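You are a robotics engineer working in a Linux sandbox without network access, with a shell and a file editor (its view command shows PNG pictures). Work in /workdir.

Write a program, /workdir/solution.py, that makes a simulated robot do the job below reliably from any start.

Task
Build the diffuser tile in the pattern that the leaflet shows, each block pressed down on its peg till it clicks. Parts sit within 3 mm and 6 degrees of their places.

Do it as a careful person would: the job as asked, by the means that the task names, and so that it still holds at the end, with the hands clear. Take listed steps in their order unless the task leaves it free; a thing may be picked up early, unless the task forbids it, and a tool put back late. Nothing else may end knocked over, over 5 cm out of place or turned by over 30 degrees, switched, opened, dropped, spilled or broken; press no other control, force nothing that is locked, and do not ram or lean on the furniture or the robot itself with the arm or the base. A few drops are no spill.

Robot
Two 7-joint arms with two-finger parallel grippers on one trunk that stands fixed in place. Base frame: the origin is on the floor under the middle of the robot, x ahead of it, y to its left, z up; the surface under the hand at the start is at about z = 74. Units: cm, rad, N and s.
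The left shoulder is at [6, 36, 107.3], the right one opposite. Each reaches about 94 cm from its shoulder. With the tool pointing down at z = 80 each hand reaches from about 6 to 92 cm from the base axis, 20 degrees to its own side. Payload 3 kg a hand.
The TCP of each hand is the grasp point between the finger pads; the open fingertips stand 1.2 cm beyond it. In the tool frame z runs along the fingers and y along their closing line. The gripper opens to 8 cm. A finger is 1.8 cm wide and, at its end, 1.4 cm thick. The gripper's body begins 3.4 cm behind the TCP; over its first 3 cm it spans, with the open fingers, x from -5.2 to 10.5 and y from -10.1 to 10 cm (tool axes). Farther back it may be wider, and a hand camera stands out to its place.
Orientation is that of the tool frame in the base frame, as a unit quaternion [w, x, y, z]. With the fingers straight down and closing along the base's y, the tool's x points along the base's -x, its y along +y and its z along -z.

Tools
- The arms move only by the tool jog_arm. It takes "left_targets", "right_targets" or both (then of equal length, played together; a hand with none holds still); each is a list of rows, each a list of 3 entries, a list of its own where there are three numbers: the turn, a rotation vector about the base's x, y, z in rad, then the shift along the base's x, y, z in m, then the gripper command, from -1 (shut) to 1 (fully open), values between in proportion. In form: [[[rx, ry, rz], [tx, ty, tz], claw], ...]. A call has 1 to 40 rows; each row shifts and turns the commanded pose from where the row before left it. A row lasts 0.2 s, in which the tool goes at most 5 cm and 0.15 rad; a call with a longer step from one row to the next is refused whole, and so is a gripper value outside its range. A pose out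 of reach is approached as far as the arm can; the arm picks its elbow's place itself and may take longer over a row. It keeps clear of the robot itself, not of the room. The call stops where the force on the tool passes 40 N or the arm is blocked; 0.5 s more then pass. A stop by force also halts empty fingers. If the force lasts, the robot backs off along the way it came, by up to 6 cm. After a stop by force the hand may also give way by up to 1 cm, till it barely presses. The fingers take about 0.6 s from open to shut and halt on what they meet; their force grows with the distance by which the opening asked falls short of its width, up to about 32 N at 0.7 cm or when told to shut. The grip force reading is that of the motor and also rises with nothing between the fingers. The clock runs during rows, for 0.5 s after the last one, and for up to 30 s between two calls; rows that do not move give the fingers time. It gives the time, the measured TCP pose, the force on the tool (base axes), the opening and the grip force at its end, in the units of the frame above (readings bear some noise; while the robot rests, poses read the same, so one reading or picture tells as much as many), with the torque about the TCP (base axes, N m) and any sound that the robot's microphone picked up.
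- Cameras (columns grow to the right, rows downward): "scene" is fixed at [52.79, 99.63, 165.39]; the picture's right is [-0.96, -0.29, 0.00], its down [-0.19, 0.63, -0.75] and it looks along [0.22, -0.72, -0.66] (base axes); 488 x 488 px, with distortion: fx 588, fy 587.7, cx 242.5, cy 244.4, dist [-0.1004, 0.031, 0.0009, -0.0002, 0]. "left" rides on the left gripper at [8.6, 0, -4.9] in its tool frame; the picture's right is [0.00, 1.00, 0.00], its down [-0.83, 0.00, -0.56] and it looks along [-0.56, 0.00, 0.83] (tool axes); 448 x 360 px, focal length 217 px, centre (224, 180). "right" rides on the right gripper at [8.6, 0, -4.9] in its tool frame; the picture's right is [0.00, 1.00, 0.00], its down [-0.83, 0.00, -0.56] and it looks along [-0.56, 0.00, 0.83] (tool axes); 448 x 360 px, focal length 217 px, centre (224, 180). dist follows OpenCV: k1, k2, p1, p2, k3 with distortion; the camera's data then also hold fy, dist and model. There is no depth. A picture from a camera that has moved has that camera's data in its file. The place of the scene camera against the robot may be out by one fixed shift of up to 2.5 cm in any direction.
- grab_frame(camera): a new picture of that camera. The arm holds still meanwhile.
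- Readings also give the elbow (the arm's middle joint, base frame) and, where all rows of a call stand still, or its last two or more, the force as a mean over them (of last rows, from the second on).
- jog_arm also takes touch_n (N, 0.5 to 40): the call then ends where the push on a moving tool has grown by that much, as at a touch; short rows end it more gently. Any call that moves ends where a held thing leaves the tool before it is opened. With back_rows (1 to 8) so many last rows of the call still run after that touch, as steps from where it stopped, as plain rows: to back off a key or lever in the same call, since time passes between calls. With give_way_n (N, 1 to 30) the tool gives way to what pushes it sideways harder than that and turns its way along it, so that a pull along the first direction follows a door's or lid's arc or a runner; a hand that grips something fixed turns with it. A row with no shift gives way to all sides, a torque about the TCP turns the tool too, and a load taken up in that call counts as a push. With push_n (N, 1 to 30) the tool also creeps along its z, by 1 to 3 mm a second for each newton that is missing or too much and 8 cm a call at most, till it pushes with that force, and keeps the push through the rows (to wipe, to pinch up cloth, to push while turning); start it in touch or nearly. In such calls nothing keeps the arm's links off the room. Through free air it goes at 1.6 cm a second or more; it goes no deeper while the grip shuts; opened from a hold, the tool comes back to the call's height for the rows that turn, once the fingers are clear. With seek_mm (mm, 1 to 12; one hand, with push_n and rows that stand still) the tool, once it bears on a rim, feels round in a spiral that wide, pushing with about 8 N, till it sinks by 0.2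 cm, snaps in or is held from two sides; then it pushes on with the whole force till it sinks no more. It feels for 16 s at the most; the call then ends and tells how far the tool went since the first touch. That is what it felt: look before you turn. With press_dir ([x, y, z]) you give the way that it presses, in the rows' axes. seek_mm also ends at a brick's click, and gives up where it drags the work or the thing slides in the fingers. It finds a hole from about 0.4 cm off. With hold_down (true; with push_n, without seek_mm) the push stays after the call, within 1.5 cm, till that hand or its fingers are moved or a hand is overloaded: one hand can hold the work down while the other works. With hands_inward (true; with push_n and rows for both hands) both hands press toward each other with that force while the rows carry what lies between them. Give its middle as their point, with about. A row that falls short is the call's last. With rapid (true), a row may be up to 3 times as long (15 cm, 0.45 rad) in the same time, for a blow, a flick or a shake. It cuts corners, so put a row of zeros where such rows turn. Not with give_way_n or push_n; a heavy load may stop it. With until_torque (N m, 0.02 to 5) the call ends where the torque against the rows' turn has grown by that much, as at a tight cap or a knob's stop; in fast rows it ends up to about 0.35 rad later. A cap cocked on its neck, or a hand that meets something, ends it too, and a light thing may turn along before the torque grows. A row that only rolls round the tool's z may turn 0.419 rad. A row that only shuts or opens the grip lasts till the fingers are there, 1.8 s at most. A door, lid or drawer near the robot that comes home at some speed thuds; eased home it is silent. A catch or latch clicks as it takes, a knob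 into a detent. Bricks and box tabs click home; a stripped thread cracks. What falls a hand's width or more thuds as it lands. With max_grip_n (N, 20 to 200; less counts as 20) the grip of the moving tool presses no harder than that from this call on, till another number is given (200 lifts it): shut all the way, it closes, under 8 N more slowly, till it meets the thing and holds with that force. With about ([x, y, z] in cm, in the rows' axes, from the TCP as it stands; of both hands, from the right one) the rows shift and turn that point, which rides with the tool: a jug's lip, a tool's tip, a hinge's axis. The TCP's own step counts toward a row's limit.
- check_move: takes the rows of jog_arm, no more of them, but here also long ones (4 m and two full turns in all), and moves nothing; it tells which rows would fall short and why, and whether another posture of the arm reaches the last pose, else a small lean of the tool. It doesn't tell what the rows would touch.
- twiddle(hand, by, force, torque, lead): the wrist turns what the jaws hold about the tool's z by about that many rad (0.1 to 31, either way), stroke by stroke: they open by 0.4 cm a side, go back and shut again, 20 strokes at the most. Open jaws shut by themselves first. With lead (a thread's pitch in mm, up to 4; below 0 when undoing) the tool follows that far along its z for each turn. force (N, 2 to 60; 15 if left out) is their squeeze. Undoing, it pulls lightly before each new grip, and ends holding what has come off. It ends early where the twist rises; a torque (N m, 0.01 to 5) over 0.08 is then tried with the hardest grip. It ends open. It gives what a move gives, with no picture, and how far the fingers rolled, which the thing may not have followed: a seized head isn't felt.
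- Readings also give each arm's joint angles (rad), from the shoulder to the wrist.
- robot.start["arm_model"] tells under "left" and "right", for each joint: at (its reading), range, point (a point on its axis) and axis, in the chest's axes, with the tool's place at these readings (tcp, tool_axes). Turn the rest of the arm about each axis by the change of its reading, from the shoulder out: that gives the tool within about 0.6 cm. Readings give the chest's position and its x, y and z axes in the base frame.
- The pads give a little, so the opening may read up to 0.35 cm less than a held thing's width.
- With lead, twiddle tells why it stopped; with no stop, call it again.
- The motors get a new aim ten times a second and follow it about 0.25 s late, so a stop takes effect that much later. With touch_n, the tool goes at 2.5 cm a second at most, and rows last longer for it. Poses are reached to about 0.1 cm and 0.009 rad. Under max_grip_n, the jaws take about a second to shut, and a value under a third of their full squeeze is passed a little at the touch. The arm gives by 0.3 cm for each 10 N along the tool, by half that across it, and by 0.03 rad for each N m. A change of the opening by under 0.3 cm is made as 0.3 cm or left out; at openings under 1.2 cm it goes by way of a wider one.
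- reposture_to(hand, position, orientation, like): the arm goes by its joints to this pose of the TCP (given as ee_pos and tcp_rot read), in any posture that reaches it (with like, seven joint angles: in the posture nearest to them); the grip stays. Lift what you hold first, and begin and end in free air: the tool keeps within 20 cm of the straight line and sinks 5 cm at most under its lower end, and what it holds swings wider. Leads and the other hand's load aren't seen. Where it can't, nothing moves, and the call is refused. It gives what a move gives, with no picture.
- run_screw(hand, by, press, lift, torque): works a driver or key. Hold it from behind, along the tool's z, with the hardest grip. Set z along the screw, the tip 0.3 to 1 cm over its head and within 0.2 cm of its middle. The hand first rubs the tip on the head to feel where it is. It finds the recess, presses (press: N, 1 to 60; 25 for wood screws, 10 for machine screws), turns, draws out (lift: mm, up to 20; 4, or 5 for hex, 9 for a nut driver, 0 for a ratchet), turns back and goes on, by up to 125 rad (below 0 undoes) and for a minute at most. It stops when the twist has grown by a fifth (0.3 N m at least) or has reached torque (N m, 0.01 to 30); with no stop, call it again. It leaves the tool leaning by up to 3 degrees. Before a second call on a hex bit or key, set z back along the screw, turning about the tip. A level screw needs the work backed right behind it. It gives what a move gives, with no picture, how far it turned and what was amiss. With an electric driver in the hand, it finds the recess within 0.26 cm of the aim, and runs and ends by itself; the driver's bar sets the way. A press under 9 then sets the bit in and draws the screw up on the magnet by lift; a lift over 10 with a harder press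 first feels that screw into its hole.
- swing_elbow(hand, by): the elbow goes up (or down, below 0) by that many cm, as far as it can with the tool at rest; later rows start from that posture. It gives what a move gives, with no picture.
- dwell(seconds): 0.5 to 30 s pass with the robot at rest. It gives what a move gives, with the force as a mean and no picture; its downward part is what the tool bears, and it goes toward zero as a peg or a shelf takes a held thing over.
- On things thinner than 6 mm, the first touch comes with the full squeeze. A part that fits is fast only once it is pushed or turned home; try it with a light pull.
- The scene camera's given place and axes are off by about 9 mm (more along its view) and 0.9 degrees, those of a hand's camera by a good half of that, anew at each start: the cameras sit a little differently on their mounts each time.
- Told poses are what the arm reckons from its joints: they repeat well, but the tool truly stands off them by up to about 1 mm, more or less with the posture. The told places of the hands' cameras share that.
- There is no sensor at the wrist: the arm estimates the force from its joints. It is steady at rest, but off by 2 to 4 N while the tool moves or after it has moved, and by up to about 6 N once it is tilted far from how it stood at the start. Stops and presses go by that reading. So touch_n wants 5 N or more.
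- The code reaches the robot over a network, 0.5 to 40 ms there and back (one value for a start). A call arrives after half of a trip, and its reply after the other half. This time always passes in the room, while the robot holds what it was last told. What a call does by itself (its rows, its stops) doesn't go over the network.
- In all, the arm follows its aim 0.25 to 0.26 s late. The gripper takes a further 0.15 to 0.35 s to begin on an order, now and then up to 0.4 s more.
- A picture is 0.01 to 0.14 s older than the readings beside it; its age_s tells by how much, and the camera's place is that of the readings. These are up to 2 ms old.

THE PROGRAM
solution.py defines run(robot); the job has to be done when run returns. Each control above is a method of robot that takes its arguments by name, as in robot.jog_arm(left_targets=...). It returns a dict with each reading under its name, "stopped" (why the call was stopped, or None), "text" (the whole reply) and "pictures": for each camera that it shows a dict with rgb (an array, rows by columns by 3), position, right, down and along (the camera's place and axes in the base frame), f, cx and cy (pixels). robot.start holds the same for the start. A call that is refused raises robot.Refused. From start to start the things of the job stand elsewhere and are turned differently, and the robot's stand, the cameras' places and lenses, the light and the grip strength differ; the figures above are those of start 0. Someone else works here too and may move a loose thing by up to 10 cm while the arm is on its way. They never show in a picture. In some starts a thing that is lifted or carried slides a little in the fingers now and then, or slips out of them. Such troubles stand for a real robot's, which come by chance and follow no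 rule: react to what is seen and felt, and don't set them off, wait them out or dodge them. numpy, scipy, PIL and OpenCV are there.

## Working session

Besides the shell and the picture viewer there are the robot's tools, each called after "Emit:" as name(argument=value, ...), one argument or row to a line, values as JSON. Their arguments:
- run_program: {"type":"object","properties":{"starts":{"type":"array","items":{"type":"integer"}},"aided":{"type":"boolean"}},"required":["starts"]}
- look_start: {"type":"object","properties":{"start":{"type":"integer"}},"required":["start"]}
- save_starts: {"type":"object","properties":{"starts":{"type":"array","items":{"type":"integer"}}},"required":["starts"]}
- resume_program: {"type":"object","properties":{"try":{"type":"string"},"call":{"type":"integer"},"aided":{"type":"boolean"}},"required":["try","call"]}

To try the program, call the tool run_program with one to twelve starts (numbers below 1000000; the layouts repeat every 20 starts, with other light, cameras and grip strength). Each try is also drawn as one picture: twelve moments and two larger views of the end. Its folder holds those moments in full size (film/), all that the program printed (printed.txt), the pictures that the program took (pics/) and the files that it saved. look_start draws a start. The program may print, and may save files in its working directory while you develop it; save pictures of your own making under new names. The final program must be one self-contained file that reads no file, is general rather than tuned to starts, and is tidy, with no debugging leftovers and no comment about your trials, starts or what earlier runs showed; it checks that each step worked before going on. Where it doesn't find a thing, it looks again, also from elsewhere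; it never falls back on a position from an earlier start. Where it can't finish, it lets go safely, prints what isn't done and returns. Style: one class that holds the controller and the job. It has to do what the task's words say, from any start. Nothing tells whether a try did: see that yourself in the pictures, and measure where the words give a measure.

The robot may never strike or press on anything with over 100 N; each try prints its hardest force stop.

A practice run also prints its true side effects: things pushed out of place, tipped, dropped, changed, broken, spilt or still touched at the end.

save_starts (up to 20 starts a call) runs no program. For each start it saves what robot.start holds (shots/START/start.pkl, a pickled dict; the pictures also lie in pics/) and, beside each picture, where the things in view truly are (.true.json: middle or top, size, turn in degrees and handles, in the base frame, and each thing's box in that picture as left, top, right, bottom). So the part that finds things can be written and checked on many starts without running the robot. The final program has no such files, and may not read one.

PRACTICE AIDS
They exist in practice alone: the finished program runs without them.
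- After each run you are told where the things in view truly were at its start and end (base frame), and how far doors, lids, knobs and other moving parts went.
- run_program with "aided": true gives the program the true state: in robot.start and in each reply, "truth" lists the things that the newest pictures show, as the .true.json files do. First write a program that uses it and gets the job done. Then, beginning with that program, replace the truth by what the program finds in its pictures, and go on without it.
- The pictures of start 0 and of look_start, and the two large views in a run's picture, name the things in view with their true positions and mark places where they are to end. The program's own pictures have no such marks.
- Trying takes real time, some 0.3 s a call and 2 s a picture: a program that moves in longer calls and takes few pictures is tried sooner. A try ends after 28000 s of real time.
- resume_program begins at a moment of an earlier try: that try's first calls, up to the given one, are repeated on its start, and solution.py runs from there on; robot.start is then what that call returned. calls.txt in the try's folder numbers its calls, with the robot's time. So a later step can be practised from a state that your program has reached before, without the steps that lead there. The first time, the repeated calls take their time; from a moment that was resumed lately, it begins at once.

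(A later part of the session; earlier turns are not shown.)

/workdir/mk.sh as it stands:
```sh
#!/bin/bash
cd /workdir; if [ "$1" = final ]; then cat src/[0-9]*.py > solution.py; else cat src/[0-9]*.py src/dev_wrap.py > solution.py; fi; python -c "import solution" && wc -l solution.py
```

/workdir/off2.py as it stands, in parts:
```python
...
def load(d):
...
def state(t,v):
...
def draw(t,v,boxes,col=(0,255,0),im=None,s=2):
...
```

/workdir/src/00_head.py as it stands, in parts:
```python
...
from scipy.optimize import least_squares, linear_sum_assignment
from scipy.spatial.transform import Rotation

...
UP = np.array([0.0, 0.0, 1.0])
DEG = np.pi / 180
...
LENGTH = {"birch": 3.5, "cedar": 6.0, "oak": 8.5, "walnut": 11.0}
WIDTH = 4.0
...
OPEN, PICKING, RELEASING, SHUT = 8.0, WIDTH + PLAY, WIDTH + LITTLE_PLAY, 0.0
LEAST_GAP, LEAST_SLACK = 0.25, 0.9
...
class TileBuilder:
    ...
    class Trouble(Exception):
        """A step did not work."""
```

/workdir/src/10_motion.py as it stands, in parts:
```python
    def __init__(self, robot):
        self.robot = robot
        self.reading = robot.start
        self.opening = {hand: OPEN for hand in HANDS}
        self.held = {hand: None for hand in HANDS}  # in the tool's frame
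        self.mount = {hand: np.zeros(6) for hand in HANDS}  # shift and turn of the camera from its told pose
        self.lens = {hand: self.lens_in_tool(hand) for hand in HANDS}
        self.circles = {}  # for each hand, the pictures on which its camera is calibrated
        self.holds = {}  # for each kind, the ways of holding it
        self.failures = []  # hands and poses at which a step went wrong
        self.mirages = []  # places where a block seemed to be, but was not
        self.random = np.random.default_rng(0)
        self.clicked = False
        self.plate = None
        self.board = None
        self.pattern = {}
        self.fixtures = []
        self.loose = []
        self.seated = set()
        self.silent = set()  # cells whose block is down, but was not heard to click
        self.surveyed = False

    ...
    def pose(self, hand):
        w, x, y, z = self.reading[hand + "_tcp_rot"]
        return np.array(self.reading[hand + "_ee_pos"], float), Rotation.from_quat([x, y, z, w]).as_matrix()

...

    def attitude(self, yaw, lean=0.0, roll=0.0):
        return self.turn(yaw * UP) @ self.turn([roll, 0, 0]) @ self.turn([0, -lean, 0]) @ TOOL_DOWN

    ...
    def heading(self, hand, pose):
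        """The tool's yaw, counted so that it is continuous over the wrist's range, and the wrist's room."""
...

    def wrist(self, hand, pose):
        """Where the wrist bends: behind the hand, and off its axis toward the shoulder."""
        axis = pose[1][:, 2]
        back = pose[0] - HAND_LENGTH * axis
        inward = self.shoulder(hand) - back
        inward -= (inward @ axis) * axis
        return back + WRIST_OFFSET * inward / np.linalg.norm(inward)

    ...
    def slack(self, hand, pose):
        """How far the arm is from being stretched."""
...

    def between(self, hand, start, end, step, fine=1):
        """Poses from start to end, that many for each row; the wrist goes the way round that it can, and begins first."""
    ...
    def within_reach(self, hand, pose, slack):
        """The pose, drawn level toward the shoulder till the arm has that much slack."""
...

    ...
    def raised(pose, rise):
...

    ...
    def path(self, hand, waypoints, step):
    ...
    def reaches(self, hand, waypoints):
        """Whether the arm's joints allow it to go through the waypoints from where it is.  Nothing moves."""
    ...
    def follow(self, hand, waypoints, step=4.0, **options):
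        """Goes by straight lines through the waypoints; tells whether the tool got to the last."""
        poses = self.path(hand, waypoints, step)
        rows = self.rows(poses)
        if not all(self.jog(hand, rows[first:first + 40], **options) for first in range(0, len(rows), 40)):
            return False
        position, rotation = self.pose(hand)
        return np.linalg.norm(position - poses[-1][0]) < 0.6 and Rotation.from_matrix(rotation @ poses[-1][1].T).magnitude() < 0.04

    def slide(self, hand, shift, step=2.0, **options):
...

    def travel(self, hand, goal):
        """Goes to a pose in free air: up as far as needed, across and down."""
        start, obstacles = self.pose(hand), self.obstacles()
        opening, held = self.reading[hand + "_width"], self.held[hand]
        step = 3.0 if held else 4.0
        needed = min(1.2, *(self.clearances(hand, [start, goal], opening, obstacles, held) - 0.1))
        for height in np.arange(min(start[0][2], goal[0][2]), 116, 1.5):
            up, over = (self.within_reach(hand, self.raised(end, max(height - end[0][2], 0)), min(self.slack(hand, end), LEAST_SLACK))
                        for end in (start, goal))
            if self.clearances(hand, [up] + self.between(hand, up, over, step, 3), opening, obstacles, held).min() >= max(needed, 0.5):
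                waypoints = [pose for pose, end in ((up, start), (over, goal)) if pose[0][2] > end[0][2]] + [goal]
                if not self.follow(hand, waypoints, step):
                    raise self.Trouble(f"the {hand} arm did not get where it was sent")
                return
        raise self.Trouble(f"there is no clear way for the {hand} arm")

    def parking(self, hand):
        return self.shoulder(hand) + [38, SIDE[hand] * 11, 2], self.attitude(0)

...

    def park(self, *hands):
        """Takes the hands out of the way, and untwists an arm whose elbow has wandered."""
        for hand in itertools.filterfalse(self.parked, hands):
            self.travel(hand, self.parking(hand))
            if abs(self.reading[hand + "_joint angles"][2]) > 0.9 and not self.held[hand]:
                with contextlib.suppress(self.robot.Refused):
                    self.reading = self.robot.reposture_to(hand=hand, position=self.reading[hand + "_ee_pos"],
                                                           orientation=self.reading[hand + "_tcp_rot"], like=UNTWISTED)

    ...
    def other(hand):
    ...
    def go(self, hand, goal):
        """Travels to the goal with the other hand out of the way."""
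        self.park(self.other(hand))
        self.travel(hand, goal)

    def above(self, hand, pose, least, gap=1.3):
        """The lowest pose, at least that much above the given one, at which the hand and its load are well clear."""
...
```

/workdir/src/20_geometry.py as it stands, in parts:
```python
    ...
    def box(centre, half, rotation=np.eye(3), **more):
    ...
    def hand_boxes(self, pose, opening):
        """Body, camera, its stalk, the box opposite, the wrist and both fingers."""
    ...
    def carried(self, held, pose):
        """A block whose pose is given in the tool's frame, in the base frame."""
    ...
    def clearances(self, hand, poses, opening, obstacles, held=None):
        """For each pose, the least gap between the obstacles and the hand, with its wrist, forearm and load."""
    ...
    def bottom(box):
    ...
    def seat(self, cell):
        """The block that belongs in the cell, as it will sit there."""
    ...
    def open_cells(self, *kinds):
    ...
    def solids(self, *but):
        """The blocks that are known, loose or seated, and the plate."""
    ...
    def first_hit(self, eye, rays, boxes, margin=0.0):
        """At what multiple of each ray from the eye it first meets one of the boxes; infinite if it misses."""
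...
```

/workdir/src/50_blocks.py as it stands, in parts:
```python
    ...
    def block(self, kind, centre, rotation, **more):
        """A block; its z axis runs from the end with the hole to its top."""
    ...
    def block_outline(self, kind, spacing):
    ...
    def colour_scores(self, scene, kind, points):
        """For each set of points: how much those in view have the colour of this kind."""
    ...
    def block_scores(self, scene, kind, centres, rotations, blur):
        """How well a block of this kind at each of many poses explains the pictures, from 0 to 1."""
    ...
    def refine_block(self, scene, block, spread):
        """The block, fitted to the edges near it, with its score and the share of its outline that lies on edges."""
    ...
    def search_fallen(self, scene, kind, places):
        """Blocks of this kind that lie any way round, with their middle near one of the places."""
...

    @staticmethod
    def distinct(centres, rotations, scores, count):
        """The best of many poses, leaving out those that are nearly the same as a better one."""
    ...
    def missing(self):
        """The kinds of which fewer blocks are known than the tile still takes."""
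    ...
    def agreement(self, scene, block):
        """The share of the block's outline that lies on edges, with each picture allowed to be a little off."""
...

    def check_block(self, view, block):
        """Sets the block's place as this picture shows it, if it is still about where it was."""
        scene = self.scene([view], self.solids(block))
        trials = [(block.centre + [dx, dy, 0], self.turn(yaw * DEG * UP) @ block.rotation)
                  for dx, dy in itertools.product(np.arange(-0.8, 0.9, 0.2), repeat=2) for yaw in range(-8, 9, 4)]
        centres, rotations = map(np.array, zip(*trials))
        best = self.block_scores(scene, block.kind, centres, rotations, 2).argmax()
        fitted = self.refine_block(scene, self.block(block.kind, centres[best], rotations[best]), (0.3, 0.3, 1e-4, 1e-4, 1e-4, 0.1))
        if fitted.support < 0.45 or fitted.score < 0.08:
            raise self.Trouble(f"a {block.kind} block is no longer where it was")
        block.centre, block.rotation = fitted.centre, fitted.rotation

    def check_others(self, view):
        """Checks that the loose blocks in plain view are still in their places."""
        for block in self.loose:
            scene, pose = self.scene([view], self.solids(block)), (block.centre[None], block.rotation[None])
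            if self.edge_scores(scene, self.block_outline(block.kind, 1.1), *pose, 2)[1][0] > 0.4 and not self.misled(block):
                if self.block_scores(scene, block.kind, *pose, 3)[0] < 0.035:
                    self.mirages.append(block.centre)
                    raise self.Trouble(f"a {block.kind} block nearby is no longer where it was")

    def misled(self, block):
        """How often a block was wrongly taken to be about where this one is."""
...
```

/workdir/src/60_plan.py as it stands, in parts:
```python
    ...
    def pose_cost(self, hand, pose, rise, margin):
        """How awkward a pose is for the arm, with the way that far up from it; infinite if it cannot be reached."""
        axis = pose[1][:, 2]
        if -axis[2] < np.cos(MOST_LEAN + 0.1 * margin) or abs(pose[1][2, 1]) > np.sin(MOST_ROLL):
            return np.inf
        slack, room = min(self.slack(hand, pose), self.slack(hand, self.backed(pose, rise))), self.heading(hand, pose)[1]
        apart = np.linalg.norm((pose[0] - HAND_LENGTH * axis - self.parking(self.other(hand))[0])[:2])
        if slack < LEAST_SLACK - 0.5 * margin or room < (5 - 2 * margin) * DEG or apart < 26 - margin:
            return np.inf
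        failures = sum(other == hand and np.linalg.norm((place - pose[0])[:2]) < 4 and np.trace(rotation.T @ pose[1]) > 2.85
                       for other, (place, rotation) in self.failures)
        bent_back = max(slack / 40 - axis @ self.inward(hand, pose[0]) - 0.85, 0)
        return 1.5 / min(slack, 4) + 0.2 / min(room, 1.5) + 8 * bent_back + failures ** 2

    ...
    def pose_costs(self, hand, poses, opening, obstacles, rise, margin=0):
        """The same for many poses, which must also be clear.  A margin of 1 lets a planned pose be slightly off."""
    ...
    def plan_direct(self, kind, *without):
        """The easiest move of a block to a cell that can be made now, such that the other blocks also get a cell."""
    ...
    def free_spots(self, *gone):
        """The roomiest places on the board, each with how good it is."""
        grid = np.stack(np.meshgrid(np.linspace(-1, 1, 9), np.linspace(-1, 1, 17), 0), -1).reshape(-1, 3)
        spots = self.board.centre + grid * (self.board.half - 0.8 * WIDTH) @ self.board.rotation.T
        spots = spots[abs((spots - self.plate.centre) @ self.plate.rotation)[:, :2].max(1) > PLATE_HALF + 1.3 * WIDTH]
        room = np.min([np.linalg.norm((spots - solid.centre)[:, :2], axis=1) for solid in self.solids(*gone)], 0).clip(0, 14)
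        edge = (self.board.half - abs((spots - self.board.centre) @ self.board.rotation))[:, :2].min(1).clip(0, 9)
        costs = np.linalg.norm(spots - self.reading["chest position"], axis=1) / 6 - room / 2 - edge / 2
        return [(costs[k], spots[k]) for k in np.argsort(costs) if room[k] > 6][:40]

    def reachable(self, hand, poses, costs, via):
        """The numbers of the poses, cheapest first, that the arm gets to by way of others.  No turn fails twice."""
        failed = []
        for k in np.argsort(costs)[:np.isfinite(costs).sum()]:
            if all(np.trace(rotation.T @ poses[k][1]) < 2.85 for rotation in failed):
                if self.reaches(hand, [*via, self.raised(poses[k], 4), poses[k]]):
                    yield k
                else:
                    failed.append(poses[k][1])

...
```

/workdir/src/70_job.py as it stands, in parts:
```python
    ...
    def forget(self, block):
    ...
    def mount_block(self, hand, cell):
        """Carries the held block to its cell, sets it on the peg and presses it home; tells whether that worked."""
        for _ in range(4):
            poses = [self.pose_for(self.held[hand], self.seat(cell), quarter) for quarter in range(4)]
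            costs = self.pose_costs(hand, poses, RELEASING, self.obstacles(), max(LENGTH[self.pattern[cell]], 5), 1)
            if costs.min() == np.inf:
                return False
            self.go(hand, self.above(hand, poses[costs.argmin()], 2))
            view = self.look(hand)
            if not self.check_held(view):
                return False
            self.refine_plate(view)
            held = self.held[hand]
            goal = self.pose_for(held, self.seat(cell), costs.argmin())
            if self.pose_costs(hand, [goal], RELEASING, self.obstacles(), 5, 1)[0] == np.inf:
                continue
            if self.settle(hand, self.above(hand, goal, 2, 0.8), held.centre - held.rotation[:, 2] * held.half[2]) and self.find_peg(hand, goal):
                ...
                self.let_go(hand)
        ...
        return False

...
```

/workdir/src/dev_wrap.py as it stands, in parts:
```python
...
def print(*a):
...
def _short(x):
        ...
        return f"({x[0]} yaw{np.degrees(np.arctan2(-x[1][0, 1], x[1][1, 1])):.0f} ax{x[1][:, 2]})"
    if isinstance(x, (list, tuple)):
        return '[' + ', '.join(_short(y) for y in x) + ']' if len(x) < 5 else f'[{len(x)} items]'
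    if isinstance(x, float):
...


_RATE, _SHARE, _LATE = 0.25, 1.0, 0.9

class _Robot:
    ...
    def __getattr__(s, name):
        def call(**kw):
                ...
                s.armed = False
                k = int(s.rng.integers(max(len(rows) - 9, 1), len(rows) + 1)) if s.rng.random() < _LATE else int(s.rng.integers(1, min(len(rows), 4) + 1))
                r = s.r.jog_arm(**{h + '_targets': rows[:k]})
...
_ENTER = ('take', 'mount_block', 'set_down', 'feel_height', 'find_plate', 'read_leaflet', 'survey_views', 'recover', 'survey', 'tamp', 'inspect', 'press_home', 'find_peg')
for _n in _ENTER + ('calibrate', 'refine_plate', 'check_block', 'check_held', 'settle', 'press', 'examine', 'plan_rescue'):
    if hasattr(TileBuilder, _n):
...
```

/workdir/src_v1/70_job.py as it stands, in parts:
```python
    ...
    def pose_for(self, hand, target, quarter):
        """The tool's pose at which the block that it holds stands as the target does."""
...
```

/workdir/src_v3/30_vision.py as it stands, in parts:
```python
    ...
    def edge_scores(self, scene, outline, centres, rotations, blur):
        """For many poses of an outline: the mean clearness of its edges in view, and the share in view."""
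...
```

```bash
cd /workdir && cat show.py; cat > t32.py <<'E'
from off2 import *
t,V=load('runs/015_start37')
ims=[]
for n in (202,211,220):
    v=V[n];state(t,v)
    b=min(t.loose,key=lambda b:np.linalg.norm(b.centre-[68.8,22.8,78.3]))
    scene=t.scene([v],t.solids(b))
    f=t.refine_block(scene,b,(0.3,0.3,1e-4,1e-4,1e-4,0.1))
    print(n,v.tool[0],v.tool[1][:,2],f.support,f.score,t.edge_scores(scene,t.block_outline(b.kind,1.1),b.centre[None],b.rotation[None],2), t.reading['left_joint angles'])
    ims.append(draw(t,v,[b]))
cv2.imwrite('v/a.png',np.hstack(ims[:2])[...,::-1])
for n in range(195,221):
    v=V[n]
    if v.hand=='left': print(n,v.tool[0],np.array(v.l['reading']['left_joint angles']))
E
python t32.py
```

```text
import pickle,cv2,numpy as np,sys
def mont(ims,name,n=4,scale=1):
    ims=list(ims)
    while len(ims)%n: ims.append(ims[0]*0)
    m=np.vstack([np.hstack(ims[i:i+n]) for i in range(0,len(ims),n)])
    if scale!=1:m=cv2.resize(m,None,fx=scale,fy=scale,interpolation=cv2.INTER_AREA if scale<1 else cv2.INTER_CUBIC)
    cv2.imwrite(name,m[...,::-1])
if __name__=='__main__':
    L=pickle.load(open(sys.argv[1]+'/log.pkl','rb'))
    mont([cv2.rotate(l['pic']['rgb'],cv2.ROTATE_180) for l in L],'v/a.png',5,.65)
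202 [71.74 21.69 84.25] [-0.4   0.24 -0.88] 0.27499999999999997 0.006228511257882788 (array([0.35]), array([0.17])) [0.286, 0.998, -0.052, 1.07, -0.093, 1.546, -1.552]
211 [71.6  21.72 84.2 ] [-0.42  0.2  -0.89] 0.15 0.0 (array([0.36]), array([0.14])) [0.499, 1.04, -0.436, 1.077, 0.253, 1.557, -1.698]
220 [71.57 21.58 84.26] [-0.42  0.19 -0.89] 0.2 0.0 (array([0.32]), array([0.14])) [2.859, -1.306, -2.051, 1.009, -0.997, 1.806, -1.208]
195 [67.4  21.77 85.67] [-2.03 -0.75  2.27  1.99  0.64  0.58  0.56]
196 [67.12 23.23 85.73] [-2.29 -0.58  2.53  2.07  0.74  0.43 -0.51]
197 [67.22 26.25 87.61] [-2.32 -0.59  2.4   1.99  0.91  0.78 -1.66]
198 [69.29 23.55 85.86] [-2.34 -0.75  2.41  1.75  0.75  0.99 -2.41]
199 [69.69 22.68 87.52] [-2.32 -0.69  2.45  1.79  0.56  0.87 -3.39]
200 [68.17 20.2  85.02] [-1.82 -1.24  1.88  1.76  1.06  1.1   1.11]
201 [69.99 28.34 87.76] [-2.34 -0.78  2.26  1.75  0.95  1.11 -2.26]
202 [71.74 21.69 84.25] [ 0.29  1.   -0.05  1.07 -0.09  1.55 -1.55]
203 [ 70.09  25.52 101.48] [ 0.43  0.48 -0.34  1.54  0.18  1.32  0.06]
204 [ 68.12  39.55 101.36] [ 0.33  0.41 -0.45  1.67  0.16  1.27 -0.16]
205 [ 80.09  39.52 101.33] [ 0.21  0.72 -0.38  1.2   0.26  1.27 -0.17]
206 [ 78.11  27.38 101.45] [ 0.37  0.64 -0.35  1.32  0.23  1.21  0.  ]
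211 [71.6  21.72 84.2 ] [ 0.5   1.04 -0.44  1.08  0.25  1.56 -1.7 ]
212 [ 64.12  21.2  101.37] [ 1.04  0.46 -0.93  1.77  0.41  1.29 -0.03]
213 [ 62.08  35.33 101.45] [ 0.96  0.35 -1.04  1.93  0.31  1.22 -0.2 ]
214 [ 74.16  35.14 101.4 ] [ 0.7   0.65 -0.89  1.55  0.52  1.21 -0.28]
215 [ 72.1   23.19 101.41] [ 0.9   0.61 -0.89  1.6   0.5   1.17 -0.1 ]
220 [71.57 21.58 84.26] [ 2.86 -1.31 -2.05  1.01 -1.    1.81 -1.21]
```

View /workdir/v/a.png

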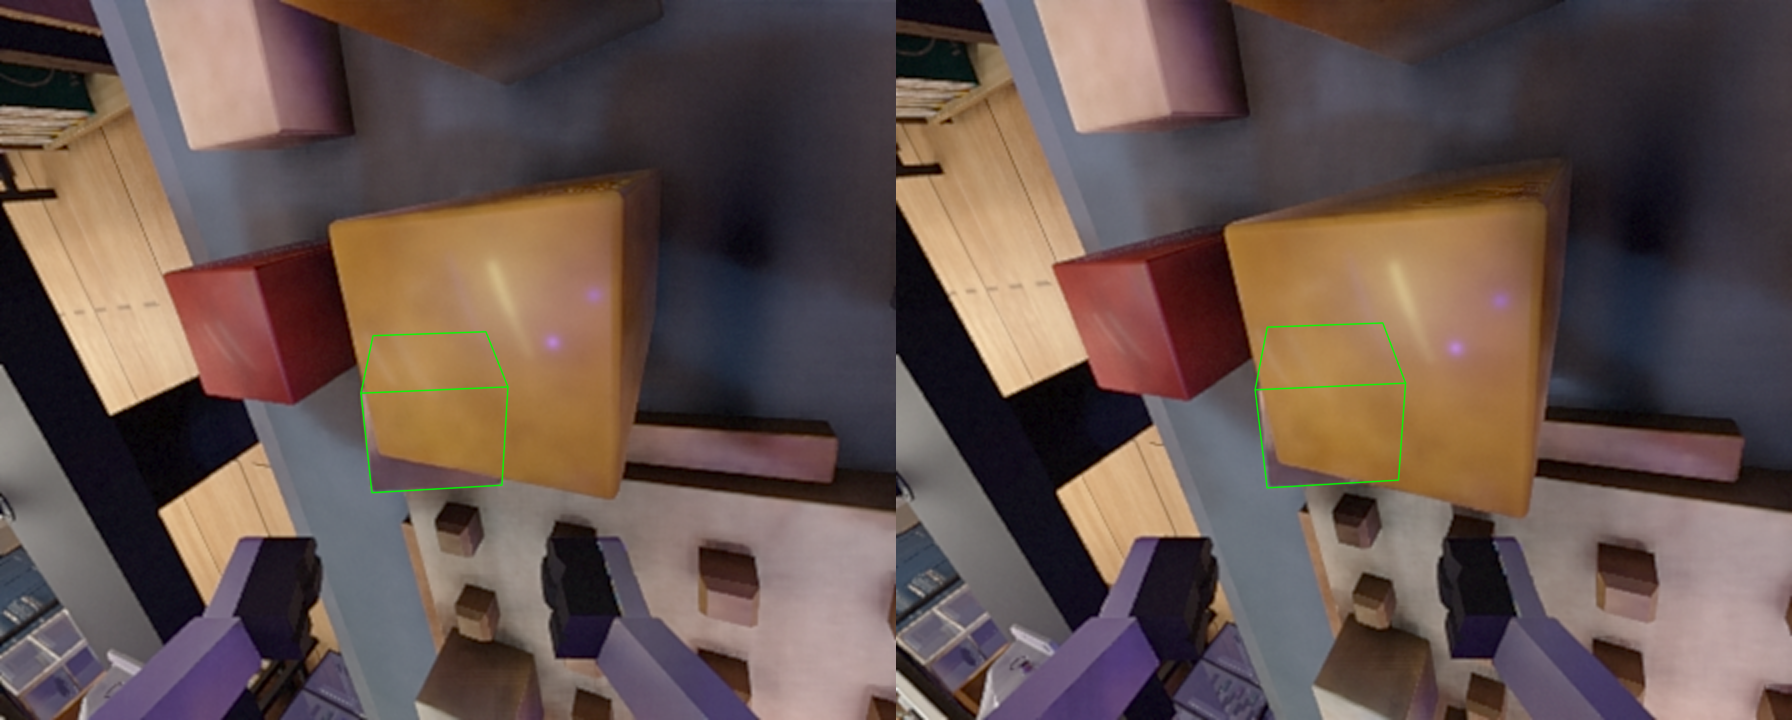

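```bash
cd /workdir && cat > t33.py <<'E'
import pickle,glob,sys,numpy as np
np.set_printoptions(precision=2,suppress=True,linewidth=200)
for d in sorted(glob.glob(sys.argv[1])):
    L=pickle.load(open(d+'/log.pkl','rb'))
    for h in ('left','right'):
        s='';last=None
        for l in L:
            r=l['reading'];j=np.array(r[h+'_joint angles']);p=np.array(r[h+'_ee_pos'])
            parked=abs(p[0]-44)<1 and p[2]>108
            if parked:
                tok=f' P({j[0]:.1f},{j[1]:.1f},{j[2]:.1f}) '
                if tok!=last:s+=tok
                last=tok
            else:
                s+='F' if j[1]<0 and abs(j[2])>1.5 else str(min(int(abs(j[2])/0.3),9));last=None
        print(d[-7:],h[0],s[:420])
E
python t33.py 'runs/015_start3[679]' | cut -c1-420;  python t33.py 'runs/015_start43' | cut -c1-420; python - <<'E'
import pickle
s=pickle.load(open('/workdir/shots/0/start.pkl','rb'))
print(s['arm_model']['left']['range'])
E
```

```text
start36 l 211223 P(-0.8,-0.5,0.4) 222222 P(-0.9,-0.6,0.6) 2 P(-1.0,-0.6,0.6) FFFFFFF P(-1.2,-0.7,0.8) FFFF00000 P(-0.1,-0.5,-0.2) 00001110022200000 P(-0.3,-0.5,0.1) 00122221 P(-0.6,-0.5,0.3) 1111 P(-0.6,-0.5,0.3) 1112230112332232 P(-1.1,-0.7,0.7) FFFF P(-1.1,-0.7,0.7) FFFFFF00111101 P(-0.3,-0.5,0.0) 010110000 P(-0.3,-0.5,-0.0) 00001200012200 P(-0.3,-0.5,-0.0) 0000 P(-0.3,-0.5,0.0) 
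start36 r  P(0.1,-0.5,-0.3) 000011 P(-0.2,-0.5,-0.1) 0000 P(-0.2,-0.5,-0.1) 0 P(-0.1,-0.5,-0.1) 0000000122001223 P(-0.9,-0.6,0.6) 2322 P(-0.9,-0.6,0.6)  P(-1.0,-0.6,0.6) 2322322333 P(-0.1,-0.5,-0.2) 0 P(0.1,-0.5,-0.3) 0000 P(0.1,-0.5,-0.3) 0 P(-0.0,-0.5,-0.2) 0000000012 P(-0.3,-0.5,0.0) 01 P(-0.3,-0.5,-0.0) 1000 P(-0.3,-0.5,-0.0) 0 P(-0.2,-0.5,-0.1) 100011
start37 l 2222233 P(-1.0,-0.6,0.6)  P(-0.9,-0.6,0.6) 223323 P(-1.1,-0.6,0.7) 2 P(-1.1,-0.6,0.7) FFFFF P(-1.2,-0.7,0.8)  P(-1.1,-0.7,0.8)  P(-1.1,-0.7,0.7) FFFFFFFFFFFFFFFFFFF P(-1.2,-0.7,0.8) FFFFFFFFFFF P(-0.1,-0.5,-0.2) 000011000223 P(-0.8,-0.5,0.4) 22222 P(-0.9,-0.6,0.5) 21111 P(-0.6,-0.5,0.2) 11112200123312111 P(-0.7,-0.5,0.4) 1112232222 P(-1.0,-0.6,0.6) 2222330112232222 P(-1.0,-0.6,0.6) FFFFFFFF01111 P(0.3,-0.6,
start37 r  P(-0.5,-0.5,0.2) 111122 P(-0.6,-0.5,0.3) 2222 P(-0.7,-0.5,0.4) 1 P(-0.7,-0.5,0.3) 22222222331123333 P(-0.1,-0.5,-0.2) 02 P(-1.1,-0.7,0.7) FFFF P(-1.1,-0.7,0.8)  P(-1.1,-0.7,0.7) 22 P(-0.7,-0.5,0.3) 2212221233112333 P(-0.1,-0.5,-0.2) 0000 P(-0.1,-0.5,-0.2) 0000000022 P(-0.4,-0.5,0.1) 1111 P(-0.4,-0.5,0.1) 1111111122 P(-0.7,-0.5,0.4) 2222 P(-0.8,-0.5,0.4) 2222 P(-0.8,-0.5,0.5) 
start39 l 0000022 P(-0.4,-0.5,0.1) 111111 P(-0.6,-0.5,0.2) 1 P(-0.6,-0.5,0.3) 12111 P(-0.7,-0.5,0.4) 1123332222FFFFF P(-1.2,-0.7,0.8) FFFFFF P(-0.1,-0.5,-0.2) 00000 P(-0.1,-0.5,-0.2) 0012333332 P(-0.8,-0.6,0.5) 2222 P(-0.9,-0.6,0.6) 222233112333 P(-0.9,-0.6,0.5) FFFFFFF P(-0.1,-0.5,-0.2) 001222 P(-0.5,-0.5,0.2) 11111 P(-0.5,-0.5,0.2) 11112200122311111 P(-0.6,-0.5,0.3) 112333333222 P(-1.0,-0.6,0.6) 
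start39 r  P(-0.5,-0.5,0.2) 111122 P(-0.7,-0.5,0.4) 2222 P(-0.7,-0.5,0.4) 1 P(-0.7,-0.5,0.4) 2222222233 P(-1.0,-0.6,0.6) 3333 P(-1.0,-0.6,0.6) FFFFFF P(-1.3,-0.8,0.9) FFFFFFFFFF P(-0.1,-0.5,-0.2) 0 P(0.0,-0.5,-0.3) 0000 P(0.0,-0.5,-0.3) 00 P(-0.0,-0.5,-0.2) 0000000012 P(-0.3,-0.5,0.0) 00 P(0.1,-0.5,-0.4) 0000 P(0.1,-0.5,-0.4) 0000000011 P(-0.2,-0.5,-0.1) 00
start43 l 000011 P(-0.2,-0.5,-0.0) 001000 P(-0.4,-0.5,0.1) 0 P(-0.3,-0.5,0.1) 121101121121 P(-0.6,-0.5,0.3) 1100000 P(-0.1,-0.5,-0.2) 001222 P(-0.8,-0.5,0.4) 121322212 P(-0.7,-0.5,0.4) 22123301233311 P(-0.7,-0.5,0.4) 
start43 r  P(-0.4,-0.5,0.1) 111122 P(-0.6,-0.5,0.3) 2211 P(-0.6,-0.5,0.3) 1 P(-0.6,-0.5,0.3) 1111 P(-0.3,-0.5,-0.0) 1100111122 P(-0.5,-0.5,0.2) 11 P(-0.5,-0.5,0.2) 1111 P(-0.5,-0.5,0.2) 11
[[-2.86234, 2.86234], [-1.72788, 1.72788], [-2.86234, 2.86234], [0.10472, 3.03687], [-2.86234, 2.86234], [-0.57596, 3.12414], [-3.64774, 2.07694]]
```

```bash
cd /workdir && rm -rf src_v4 && cp -r src src_v4 && python - <<'E'
def sub(p,a,b):
    s=open(p).read();assert s.count(a)==1,(p,a,s.count(a));open(p,'w').write(s.replace(a,b))
sub('src/00_head.py','from scipy.spatial','from scipy.sparse.csgraph import dijkstra\nfrom scipy.spatial')
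s=open('src/10_motion.py').read()
a=s.index('    def travel(');b=s.index('    def parking(')
s=s[:a]+'''    def straight_way(self, hand, goal):
        """Waypoints to a pose in free air: up as far as needed, across and down."""
        start, obstacles = self.pose(hand), self.obstacles()
        opening, held = self.reading[hand + "_width"], self.held[hand]
        needed = min(1.2, *(self.clearances(hand, [start, goal], opening, obstacles, held) - 0.1))
        for height in np.arange(min(start[0][2], goal[0][2]), 116, 1.5):
            up, over = (self.within_reach(hand, self.raised(end, max(height - end[0][2], 0)), min(self.slack(hand, end), LEAST_SLACK))
                        for end in (start, goal))
            across = [up] + self.between(hand, up, over, self.stride(hand), 3)
            if self.clearances(hand, across, opening, obstacles, held).min() >= max(needed, 0.5):
                return [pose for pose, end in ((up, start), (over, goal)) if pose[0][2] > end[0][2]] + [goal]
        raise self.Trouble(f"there is no clear way for the {hand} arm")

    def low_way(self, hand, goal):
        """Waypoints on which a block is carried round what stands tall, not high over it; None if there are none."""
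        start, held = self.pose(hand), self.held[hand]
        ends, spots = np.array([start[0][:2], goal[0][:2]]), self.board_spots(2.0)[:, :2]
        detours = np.linalg.norm(spots[:, None] - ends, axis=2).sum(1) - np.linalg.norm(ends[0] - ends[1])
        spots = np.vstack([ends, spots[detours < 16]])
        lines = spots[:, None, None] + (spots - spots[:, None])[:, :, None] * np.linspace(0, 1, 30)[:, None]
        rest = self.floor - self.bottom(self.carried(held, (np.zeros(3), start[1])))

        def cost(rows, heights):
            return rows * (1 + ((heights - rest) / 4) ** 2)

        rows = np.linalg.norm(spots - spots[:, None], axis=2) / self.stride(hand) + 2
        levels = [self.least_heights(hand, [end[1]], lines).max(2) for end in (start, goal)]
        costs, before = zip(*(dijkstra(cost(rows, levels[k]), indices=k, return_predecessors=True) for k in (0, 1)))
        turns = [start[1]] + [pose[1] for pose in self.between(hand, start, goal, np.inf)]
        turning = self.least_heights(hand, turns, spots)
        poses = [[(np.append(spot, height), end[1]) for end in (start, goal)] for spot, height in zip(spots, turning)]
        barred = [any(self.pose_cost(hand, pose, 0, 1) == np.inf for pose in pair) for pair in poses]
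        pivot = np.argmin(sum(costs) + cost(len(turns) - 1, turning) + np.where(barred, np.inf, 0))
        stops, heights = poses[pivot], [turning[pivot]]
        for k, end in enumerate((start, goal)):
            here, stops, heights = pivot, stops[::-1], heights[::-1]
            while here != k:
                heights.append(levels[k][here, before[k][here]])
                here = before[k][here]
                stops.append((np.append(spots[here], 0), end[1]))
        heights = np.array([start[0][2], *heights, goal[0][2]])
        heights = np.minimum(np.maximum.accumulate(heights), np.maximum.accumulate(heights[::-1])[::-1])
        way = [(np.append(stop[0][:2], height), stop[1]) for k, stop in enumerate(stops) for height in heights[k:k + 2]]
        way = [b for a, b in zip(way, way[1:]) if not (np.array_equal(a[0], b[0]) and np.array_equal(a[1], b[1]))]
        gaps = self.clearances(hand, self.path(hand, way, 1.0), self.reading[hand + "_width"], self.obstacles(), held)
        return way if gaps.min() > max(min(1.0, gaps[0] - 0.1, gaps[-1] - 0.1), 0.5) and self.reaches(hand, way) else None

    def stride(self, hand):
        return 3.0 if self.held[hand] else 4.0

    def travel(self, hand, goal):
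        far = np.linalg.norm((goal[0] - self.pose(hand)[0])[:2]) > WIDTH
        way = self.held[hand] and far and self.low_way(hand, goal) or self.straight_way(hand, goal)
        if not self.follow(hand, way, self.stride(hand)):
            raise self.Trouble(f"the {hand} arm did not get where it was sent")

'''+s[b:]
open('src/10_motion.py','w').write(s)
sub('src/10_motion.py','if abs(self.reading[hand + "_joint angles"][2]) > 0.9 and not self.held[hand]:','if self.twisted(hand, 0.5):')
sub('src/10_motion.py','''    def park(self, *hands):''','''    def twisted(self, hand, limit):
        return abs(self.reading[hand + "_joint angles"][0]) > limit and not self.held[hand]

    def park(self, *hands):''')
sub('src/10_motion.py','''        self.park(self.other(hand))
        self.travel(hand, goal)''','''        self.park(self.other(hand), *[hand] * self.twisted(hand, 1.6))
        self.travel(hand, goal)''')
sub('src/20_geometry.py','''    @staticmethod
    def outline(''','''    def surface(self, boxes, spots, margin, side):
        """The height at which the boxes are first met at each spot of a level grid, from above (side 1) or below."""
        eye = side * 1e6 * UP
        rays = np.insert(spots.reshape(-1, 2), 2, 0, axis=1) - eye
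        return (eye[2] * (1 - self.first_hit(eye, rays, boxes, margin))).reshape(spots.shape[:2]).astype(np.float32)

    def least_heights(self, hand, rotations, spots):
        """How high the tool must be at each spot, for it and its load to be clear in all these attitudes."""
        corner, reach = spots.reshape(-1, 2).min(0), 14
        places = np.rint(spots - corner).astype(int)
        grid = np.moveaxis(np.indices(places.reshape(-1, 2).max(0) + 2 * reach + 1), 0, -1) - reach
        tops = cv2.dilate(self.surface(self.obstacles(), corner + grid, 1.0, 1), np.ones((3, 3)))
        poses = [(np.zeros(3), rotation) for rotation in rotations]
        parts = [part for pose in poses
                 for part in self.hand_boxes(pose, self.reading[hand + "_width"]) + [self.carried(self.held[hand], pose)]]
        underside = self.surface(parts, grid[:2 * reach + 1, :2 * reach + 1], 0.4, -1)
        heights = (np.lib.stride_tricks.sliding_window_view(tops, underside.shape) - underside).max((2, 3))
        return heights[places[..., 0], places[..., 1]].astype(float)

    def board_spots(self, spacing):
        """A grid of places on the board at which a block is well within its edges."""
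        ahead, aside = (np.linspace(-half, half, int(2 * half / spacing) + 1) for half in self.board.half[:2] - 0.8 * WIDTH)
        return self.board.centre + np.stack(np.meshgrid(ahead, aside, 0), -1).reshape(-1, 3) @ self.board.rotation.T

    @staticmethod
    def outline(''')
sub('src/60_plan.py','''        grid = np.stack(np.meshgrid(np.linspace(-1, 1, 9), np.linspace(-1, 1, 17), 0), -1).reshape(-1, 3)
        spots = self.board.centre + grid * (self.board.half - 0.8 * WIDTH) @ self.board.rotation.T
''','''        spots = self.board_spots(3.3)
''')
sub('src/50_blocks.py','''        scene = self.scene([view], self.solids(block))
        trials =''','''        scene = self.scene([view], self.solids(block))
        if self.share_in_view(scene, block) < 0.25:
            return
        trials =''')
sub('src/50_blocks.py','''    def check_block(self, view, block):''','''    def share_in_view(self, scene, block):
        return self.edge_scores(scene, self.block_outline(block.kind, 1.1), block.centre[None], block.rotation[None], 2)[1][0]

    def check_block(self, view, block):''')
sub('src/50_blocks.py','''            scene, pose = self.scene([view], self.solids(block)), (block.centre[None], block.rotation[None])
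            if self.edge_scores(scene, self.block_outline(block.kind, 1.1), *pose, 2)[1][0] > 0.4 and not self.misled(block):
                if self.block_scores(scene, block.kind, *pose, 3)[0] < 0.035:''','''            scene = self.scene([view], self.solids(block))
            if self.share_in_view(scene, block) > 0.4 and not self.misled(block):
                if self.block_scores(scene, block.kind, block.centre[None], block.rotation[None], 3)[0] < 0.035:''')
E
python - <<'E'
import pickle,glob,numpy as np
from types import SimpleNamespace
exec(open('/workdir/off2.py').read())
t,V=load('/workdir/runs/015_start43');state(t,V[-1]);print(t.board.centre,t.board.half)
E
```

```text
[70.83 10.91 75.58] [14.58 33.44  0.  ]
```

```bash
cd /workdir && python - <<'E'
def sub(p,a,b):
    s=open(p).read();assert s.count(a)==1,(p,a,s.count(a));open(p,'w').write(s.replace(a,b))
sub('src/10_motion.py','cost(len(turns) - 1, turning)','cost(self.yaw_to(hand, goal) / 0.14, turning)')
sub('src/10_motion.py','''    def wrist(self''','''    def yaw_to(self, hand, pose):
        """How far the wrist has to turn to get there."""
        return abs(self.heading(hand, pose)[0] - self.heading(hand, self.pose(hand))[0])

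    def wrist(self''')
sub('src/70_job.py','''            if costs.min() == np.inf:
                return False
''','''            costs += [0.1 * self.yaw_to(hand, pose) for pose in poses]
            if costs.min() == np.inf:
                return False
''')
E
cat > t34.py <<'E'
from off2 import *
t,V=load('runs/015_start43')
v=next(v for v in V if v.l['state'] and pickle.loads(v.l['state'])['surveyed']);state(t,v)
t.reading=dict(t.reading);t.reaches=lambda *a:True
def put(hand,pose):
    q=Rotation.from_matrix(pose[1]).as_quat();t.reading[hand+'_ee_pos']=pose[0].tolist();t.reading[hand+'_tcp_rot']=[q[3],*q[:3]]
def expo(hand,way):
    P=t.path(hand,way,3.0);h=np.array([t.bottom(t.carried(t.held[hand],p))-t.floor for p in P])
    return f'rows {len(h):2d} max {h.max():4.1f} mean {h.mean():4.1f} >7cm {(h>7).sum():2d}'
for kind in LENGTH:
    while t.open_cells(kind):
        m=t.plan_direct(kind)
        if m is None: print('none',kind);break
        hand=m.hand;pose=t.pose_for(m.held,m.block,m.quarter);t.forget(m.block);t.held[hand]=m.held;t.reading[hand+'_width']=3.95
        put(hand,t.above(hand,pose,1.5))
        poses=[t.pose_for(m.held,t.seat(m.cell),q) for q in range(4)]
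        costs=t.pose_costs(hand,poses,RELEASING,t.obstacles(),max(LENGTH[kind],5),1)
        old=t.above(hand,poses[costs.argmin()],2)
        costs+=[0.1*t.yaw_to(hand,p) for p in poses]
        goal=t.above(hand,poses[costs.argmin()],2)
        t0=time.time();w=t.low_way(hand,goal);dt=time.time()-t0
        print(kind,hand[0],m.block.centre[:2].round(),m.cell,f'turn {t.yaw_to(hand,goal)/DEG:3.0f}','| old',expo(hand,t.straight_way(hand,old)),'| new',w and expo(hand,w),f'{dt:.1f}s')
        if w and len(sys.argv)>1: print('     ',*[p[0].round(1) for p in w])
        t.held[hand]=None;t.seated.add(m.cell)
E
python t34.py v
```

```text
birch l [64. -5.] (0, 1) turn   8 | old rows 10 max  4.8 mean  4.2 >7cm  0 | new rows 15 max  4.8 mean  3.8 >7cm  0 0.2s
      [64.4 -4.6 80.9] [64.4 -4.6 80.9] [64.4 -4.6 83.4] [68.5  8.7 83.4] [68.5  8.7 83.6]
birch l [ 64. -12.] (1, 0) turn  89 | old rows 22 max 10.5 mean  9.1 >7cm 17 | new rows 35 max  6.8 mean  3.4 >7cm  0 0.2s
      [ 59.5 -13.3  80.3] [ 59.5 -13.3  80.3] [ 59.5 -13.3  82.1] [63.6  0.8 82.1] [63.6  0.8 85.5] [72.8  4.4 85.5] [72.8  4.4 85.6]
birch l [64. 41.] (1, 3) turn  89 | old rows 22 max 10.5 mean  8.8 >7cm 17 | new rows 39 max  7.4 mean  4.5 >7cm  9 0.3s
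      [64.5 40.9 81.7] [59.4 41.1 81.7] [59.4 41.1 81.7] [59.4 41.1 83.7] [61.5 33.1 83.7] [61.5 33.1 86.2] [67.7 19.  86.2] [67.7 19.  83.6] [72.8 17.3 83.6]
none birch
cedar l [64. 26.] (2, 3) turn   3 | old rows 16 max 10.5 mean  8.5 >7cm 11 | new rows 19 max  6.8 mean  4.9 >7cm  0 0.2s
      [64.4 26.5 82.3] [64.4 26.5 84. ] [63.6 21.  84. ] [63.6 21.  87.5] [77.1 17.4 87.5] [77.1 17.4 87.6]
cedar r [ 73. -19.] (0, 2) turn   2 | old rows 21 max 10.4 mean  8.9 >7cm 16 | new rows 31 max  6.8 mean  3.3 >7cm  0 0.4s
      [ 73.5 -19.1  82.2] [ 61.6 -17.3  82.2] [ 61.6 -17.3  83.2] [61.5 10.9 83.2] [61.5 10.9 87.5] [68.5 13.  87.5] [68.5 13.  87.6]
cedar r [ 73. -12.] (1, 1) turn  86 | old rows 20 max 10.4 mean  9.2 >7cm 17 | new rows 39 max  9.3 mean  4.1 >7cm 10 0.3s
      [ 73.5 -11.9  83.1] [ 65.7 -13.3  83.1] [ 65.7 -13.3  83.1] [ 65.7 -13.3  84.5] [63.6  2.8 84.5] [63.6  2.8 90.5] [72.8  8.7 90.5] [72.8  8.7 90.6]
cedar l [74. 41.] (3, 0) turn   8 | old rows 25 max 13.4 mean 11.0 >7cm 20 | new rows 36 max  9.2 mean  5.4 >7cm 11 0.4s
      [73.5 40.9 82.2] [65.6 41.1 82.2] [65.6 41.1 85.7] [65.6 21.  85.7] [65.6 21.  90. ] [80.1  8.9 90. ] [80.1  8.9 85.6] [81.4  4.5 85.6]
oak l [73. -5.] (3, 1) turn  91 | old rows 18 max  9.3 mean  8.3 >7cm 15 | new rows 35 max  9.3 mean  4.4 >7cm 11 0.2s
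      [71.9 -5.2 84.8] [71.9 -5.2 85.1] [71.9 -5.2 85.1] [71.9 -5.2 85.7] [71.9 -3.2 85.7] [71.9 -3.2 92.5] [81.4  8.8 92.5] [81.4  8.8 92.6]
oak r [ 82. -12.] (0, 0) turn   4 | old rows 19 max 13.4 mean 10.9 >7cm 16 | new rows 26 max  9.3 mean  4.4 >7cm  8 0.2s
      [ 82.5 -11.9  84.7] [ 82.5 -11.9  84.7] [ 74.  -11.3  84.7] [ 74.  -11.3  85.7] [69.8 -3.2 85.7] [69.8 -3.2 92.5] [68.5  4.4 92.5] [68.5  4.4 92.6]
oak l [73. 26.] (2, 2) turn   4 | old rows 18 max 11.8 mean  8.8 >7cm 15 | new rows 19 max 11.8 mean  7.9 >7cm 11 0.1s
      [73.4 26.5 86.6] [73.9 25.  86.6] [73.9 25.  86.6] [73.9 25.  95.5] [77.1 13.1 95.5] [77.1 13.1 95.6]
oak l [73. 34.] (0, 3) turn  95 | old rows 17 max  9.3 mean  5.5 >7cm  4 | new rows 31 max  9.3 mean  3.9 >7cm  8 0.2s
      [73.5 33.7 84.7] [73.5 33.7 85.7] [69.8 25.  85.7] [69.8 25.  92.5] [68.5 17.3 92.5] [68.5 17.3 92.6]
walnut l [82. 26.] (1, 2) turn  97 | old rows 22 max 12.0 mean 10.8 >7cm 19 | new rows 36 max 11.8 mean  4.9 >7cm 12 0.2s
      [76.  27.  87.3] [76.  27.  87.3] [76.  27.  88.2] [73.9 25.  88.2] [73.9 25.  97.5] [72.8 13.  97.5] [72.8 13.  97.6]
walnut l [83. 34.] (3, 3) turn   3 | old rows 11 max 11.8 mean  7.7 >7cm  6 | new rows 22 max 11.8 mean  6.2 >7cm 10 0.1s
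      [82.6 33.7 87.2] [82.6 33.7 87.2] [82.6 33.7 88.2] [82.2 25.  88.2] [82.2 25.  97.5] [81.4 17.4 97.5] [81.4 17.4 97.6]
walnut r [82. -5.] (2, 0) turn   2 | old rows 10 max 11.8 mean  8.5 >7cm  7 | new rows 19 max 11.8 mean  6.9 >7cm 10 0.1s
      [82.3 -4.6 87.3] [82.3 -4.6 88.2] [78.1 -3.2 88.2] [78.1 -3.2 97.5] [77.1  4.5 97.5] [77.1  4.5 97.6]
```

```bash
cd /workdir && python - <<'E'
def sub(p,a,b):
    s=open(p).read();assert s.count(a)==1,(p,a,s.count(a));open(p,'w').write(s.replace(a,b))
sub('src/10_motion.py','''        way = [b for a, b in zip(way, way[1:]) if not (np.array_equal(a[0], b[0]) and np.array_equal(a[1], b[1]))]
''','''        way = [a for a, b in zip(way[1:], way[2:]) if not self.near(a, b, 0.3, 0.1)] + [goal]
''')
sub('src/10_motion.py','''        position, rotation = self.pose(hand)
        return np.linalg.norm(position - poses[-1][0]) < 0.6 and Rotation.from_matrix(rotation @ poses[-1][1].T).magnitude() < 0.04
''','''        return self.near(self.pose(hand), poses[-1], 0.6, 0.04)
''')
sub('src/10_motion.py','''    def attitude(self''','''    @staticmethod
    def near(pose, other, distance, angle):
        return np.linalg.norm(pose[0] - other[0]) < distance and np.trace(pose[1].T @ other[1]) > 1 + 2 * np.cos(angle)

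    def attitude(self''')
sub('src/60_plan.py','''        failures = sum(other == hand and np.linalg.norm((place - pose[0])[:2]) < 4 and np.trace(rotation.T @ pose[1]) > 2.85
                       for other, (place, rotation) in self.failures)''','''        failures = sum(other == hand and self.near((np.append(place[:2], pose[0][2]), rotation), pose, 4, 0.39)
                       for other, (place, rotation) in self.failures)''')
sub('src/60_plan.py','''            if all(np.trace(rotation.T @ poses[k][1]) < 2.85 for rotation in failed):''','''            if not any(self.near(pose, poses[k], np.inf, 0.39) for pose in failed):''')
sub('src/60_plan.py','failed.append(poses[k][1])','failed.append(poses[k])')
sub('src/dev_wrap.py','k = int(s.rng.integers(max(len(rows) - 9, 1), len(rows) + 1)) if s.rng.random() < _LATE else int(s.rng.integers(1, min(len(rows), 4) + 1))','k = int(s.rng.integers(max(len(rows) - 9, 1), len(rows) + 1)) if s.rng.random() < _LATE else int(s.rng.integers(1, len(rows) + 1))')
sub('src/dev_wrap.py','0.25, 1.0, 0.9','0.25, 1.0, 0.3')
sub('src/dev_wrap.py',"'examine', 'plan_rescue')","'examine', 'plan_rescue', 'low_way')")
sub('src/dev_wrap.py',"""    if isinstance(x, (list, tuple)):
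""","""    if isinstance(x, tuple) and len(x) == 2 and isinstance(x[0], int):
        return str(x)
    if isinstance(x, (list, tuple)):
""")
E
python t34.py | cut -c1-150; ./mk.sh
```

```text
birch l [64. -5.] (0, 1) turn   8 | old rows 10 max  4.8 mean  4.2 >7cm  0 | new rows 13 max  4.8 mean  3.7 >7cm  0 0.1s
birch l [ 64. -12.] (1, 0) turn  89 | old rows 22 max 10.5 mean  9.1 >7cm 17 | new rows 35 max  6.8 mean  3.1 >7cm  0 0.2s
birch l [64. 41.] (1, 3) turn  89 | old rows 22 max 10.5 mean  8.8 >7cm 17 | new rows 39 max  7.4 mean  4.5 >7cm  9 0.3s
none birch
cedar l [64. 26.] (2, 3) turn   3 | old rows 16 max 10.5 mean  8.5 >7cm 11 | new rows 17 max  6.8 mean  4.7 >7cm  0 0.2s
cedar r [ 73. -19.] (0, 2) turn   2 | old rows 21 max 10.4 mean  8.9 >7cm 16 | new rows 29 max  6.8 mean  3.1 >7cm  0 0.4s
cedar r [ 73. -12.] (1, 1) turn  86 | old rows 20 max 10.4 mean  9.2 >7cm 17 | new rows 37 max  9.3 mean  3.8 >7cm  8 0.3s
cedar l [74. 41.] (3, 0) turn   8 | old rows 25 max 13.4 mean 11.0 >7cm 20 | new rows 38 max  9.2 mean  5.2 >7cm 11 0.4s
oak l [73. -5.] (3, 1) turn  91 | old rows 18 max  9.3 mean  8.3 >7cm 15 | new rows 35 max  9.3 mean  4.0 >7cm  9 0.2s
oak r [ 82. -12.] (0, 0) turn   4 | old rows 19 max 13.4 mean 10.9 >7cm 16 | new rows 22 max  9.3 mean  4.3 >7cm  6 0.2s
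oak l [73. 26.] (2, 2) turn   4 | old rows 18 max 11.8 mean  8.8 >7cm 15 | new rows 15 max 11.8 mean  8.1 >7cm  9 0.1s
oak l [73. 34.] (0, 3) turn  95 | old rows 17 max  9.3 mean  5.5 >7cm  4 | new rows 31 max  9.3 mean  3.5 >7cm  6 0.2s
walnut l [82. 26.] (1, 2) turn  97 | old rows 22 max 12.0 mean 10.8 >7cm 19 | new rows 36 max 11.8 mean  4.3 >7cm 10 0.2s
walnut l [83. 34.] (3, 3) turn   3 | old rows 11 max 11.8 mean  7.7 >7cm  6 | new rows 18 max 11.8 mean  6.1 >7cm  8 0.1s
walnut r [82. -5.] (2, 0) turn   2 | old rows 10 max 11.8 mean  8.5 >7cm  7 | new rows 17 max 11.8 mean  6.4 >7cm  8 0.1s
1802 solution.py
```

```bash
cd /workdir && cat > t35.py <<'E'
from off2 import *
t,V=load('runs/015_start37')
for first in (140,160):
    state(t,V[first+13])
    views=V[first:first+14]
    t.loose=[b for b in t.loose if np.linalg.norm(b.centre[:2]-[68.8,22.8])>3 and not b.doubtful and not (b.kind=='birch' and b.centre[1]>38)]
    scene=t.scene(views,t.solids())
    places=t.plate.centre+np.mgrid[-26:21,-48:49,-1:14].reshape(3,-1).T
    lk=t.colour_scores(scene,'birch',places[:,None]+np.vstack([np.eye(3),-np.eye(3)]))
    ok=lk>0.35;free=np.zeros(len(places),bool);free[ok]=t.gaps([t.box(p,np.zeros(3)) for p in places[ok]],scene.solids).min(1)>1
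    w=(lk*free)**4;near=np.linalg.norm(places-[68.8,22.8,78.3],axis=1)<1.2
    print(t.missing(),free.sum(),'share near',w[near].sum()/w.sum(),lk[near].max())
    for k in range(3):
        t0=time.time();f=t.search_fallen(scene,'birch',places)
        print([(b.centre.round(0).tolist(),round(b.score,2),round(t.agreement(scene,b),2)) for b in f[:4]],round(time.time()-t0,1))
    for lo,hi in ((49,56),(56,64),(64,86),(86,97)):
        m=(places[:,0]>=lo)&(places[:,0]<hi);print(lo,hi,round(w[m].sum()/w.sum(),2),end=' | ')
    print()
E
python t35.py
```

```text
['birch'] 7135 share near 0.0025077317632508965 0.8206313972129733
[([95.0, 20.0, 78.0], np.float64(0.26), np.float64(0.46)), ([96.0, 21.0, 77.0], np.float64(0.24), np.float64(0.47)), ([96.0, 20.0, 77.0], np.float64(0.23), np.float64(0.54)), ([95.0, 20.0, 77.0], np.float64(0.25), np.float64(0.55))] 14.3
[([95.0, 20.0, 77.0], np.float64(0.26), np.float64(0.52)), ([95.0, 21.0, 78.0], np.float64(0.23), np.float64(0.53)), ([95.0, 20.0, 77.0], np.float64(0.25), np.float64(0.54)), ([96.0, 21.0, 76.0], np.float64(0.22), np.float64(0.5))] 5.5
[([95.0, 21.0, 77.0], np.float64(0.26), np.float64(0.49)), ([96.0, 21.0, 77.0], np.float64(0.24), np.float64(0.51)), ([96.0, 21.0, 77.0], np.float64(0.24), np.float64(0.5)), ([94.0, 20.0, 78.0], np.float64(0.25), np.float64(0.5))] 5.5
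49 56 0.19 | 56 64 0.0 | 64 86 0.42 | 86 97 0.36 | 
['birch'] 6981 share near 0.0035411902258908152 0.8449626096684921
[([95.0, 21.0, 78.0], np.float64(0.25), np.float64(0.61)), ([82.0, 16.0, 77.0], np.float64(0.23), np.float64(0.35)), ([96.0, 20.0, 77.0], np.float64(0.23), np.float64(0.51)), ([97.0, 19.0, 76.0], np.float64(0.23), np.float64(0.52))] 13.3
[([95.0, 21.0, 77.0], np.float64(0.25), np.float64(0.48)), ([97.0, 20.0, 76.0], np.float64(0.24), np.float64(0.51)), ([96.0, 20.0, 77.0], np.float64(0.22), np.float64(0.49)), ([95.0, 21.0, 78.0], np.float64(0.25), np.float64(0.6))] 5.2
[([69.0, 23.0, 78.0], np.float64(0.34), np.float64(0.88)), ([82.0, 10.0, 77.0], np.float64(0.25), np.float64(0.4)), ([95.0, 21.0, 77.0], np.float64(0.25), np.float64(0.49)), ([95.0, 21.0, 78.0], np.float64(0.25), np.float64(0.59))] 5.7
49 56 0.15 | 56 64 0.01 | 64 86 0.5 | 86 97 0.31 | 
```

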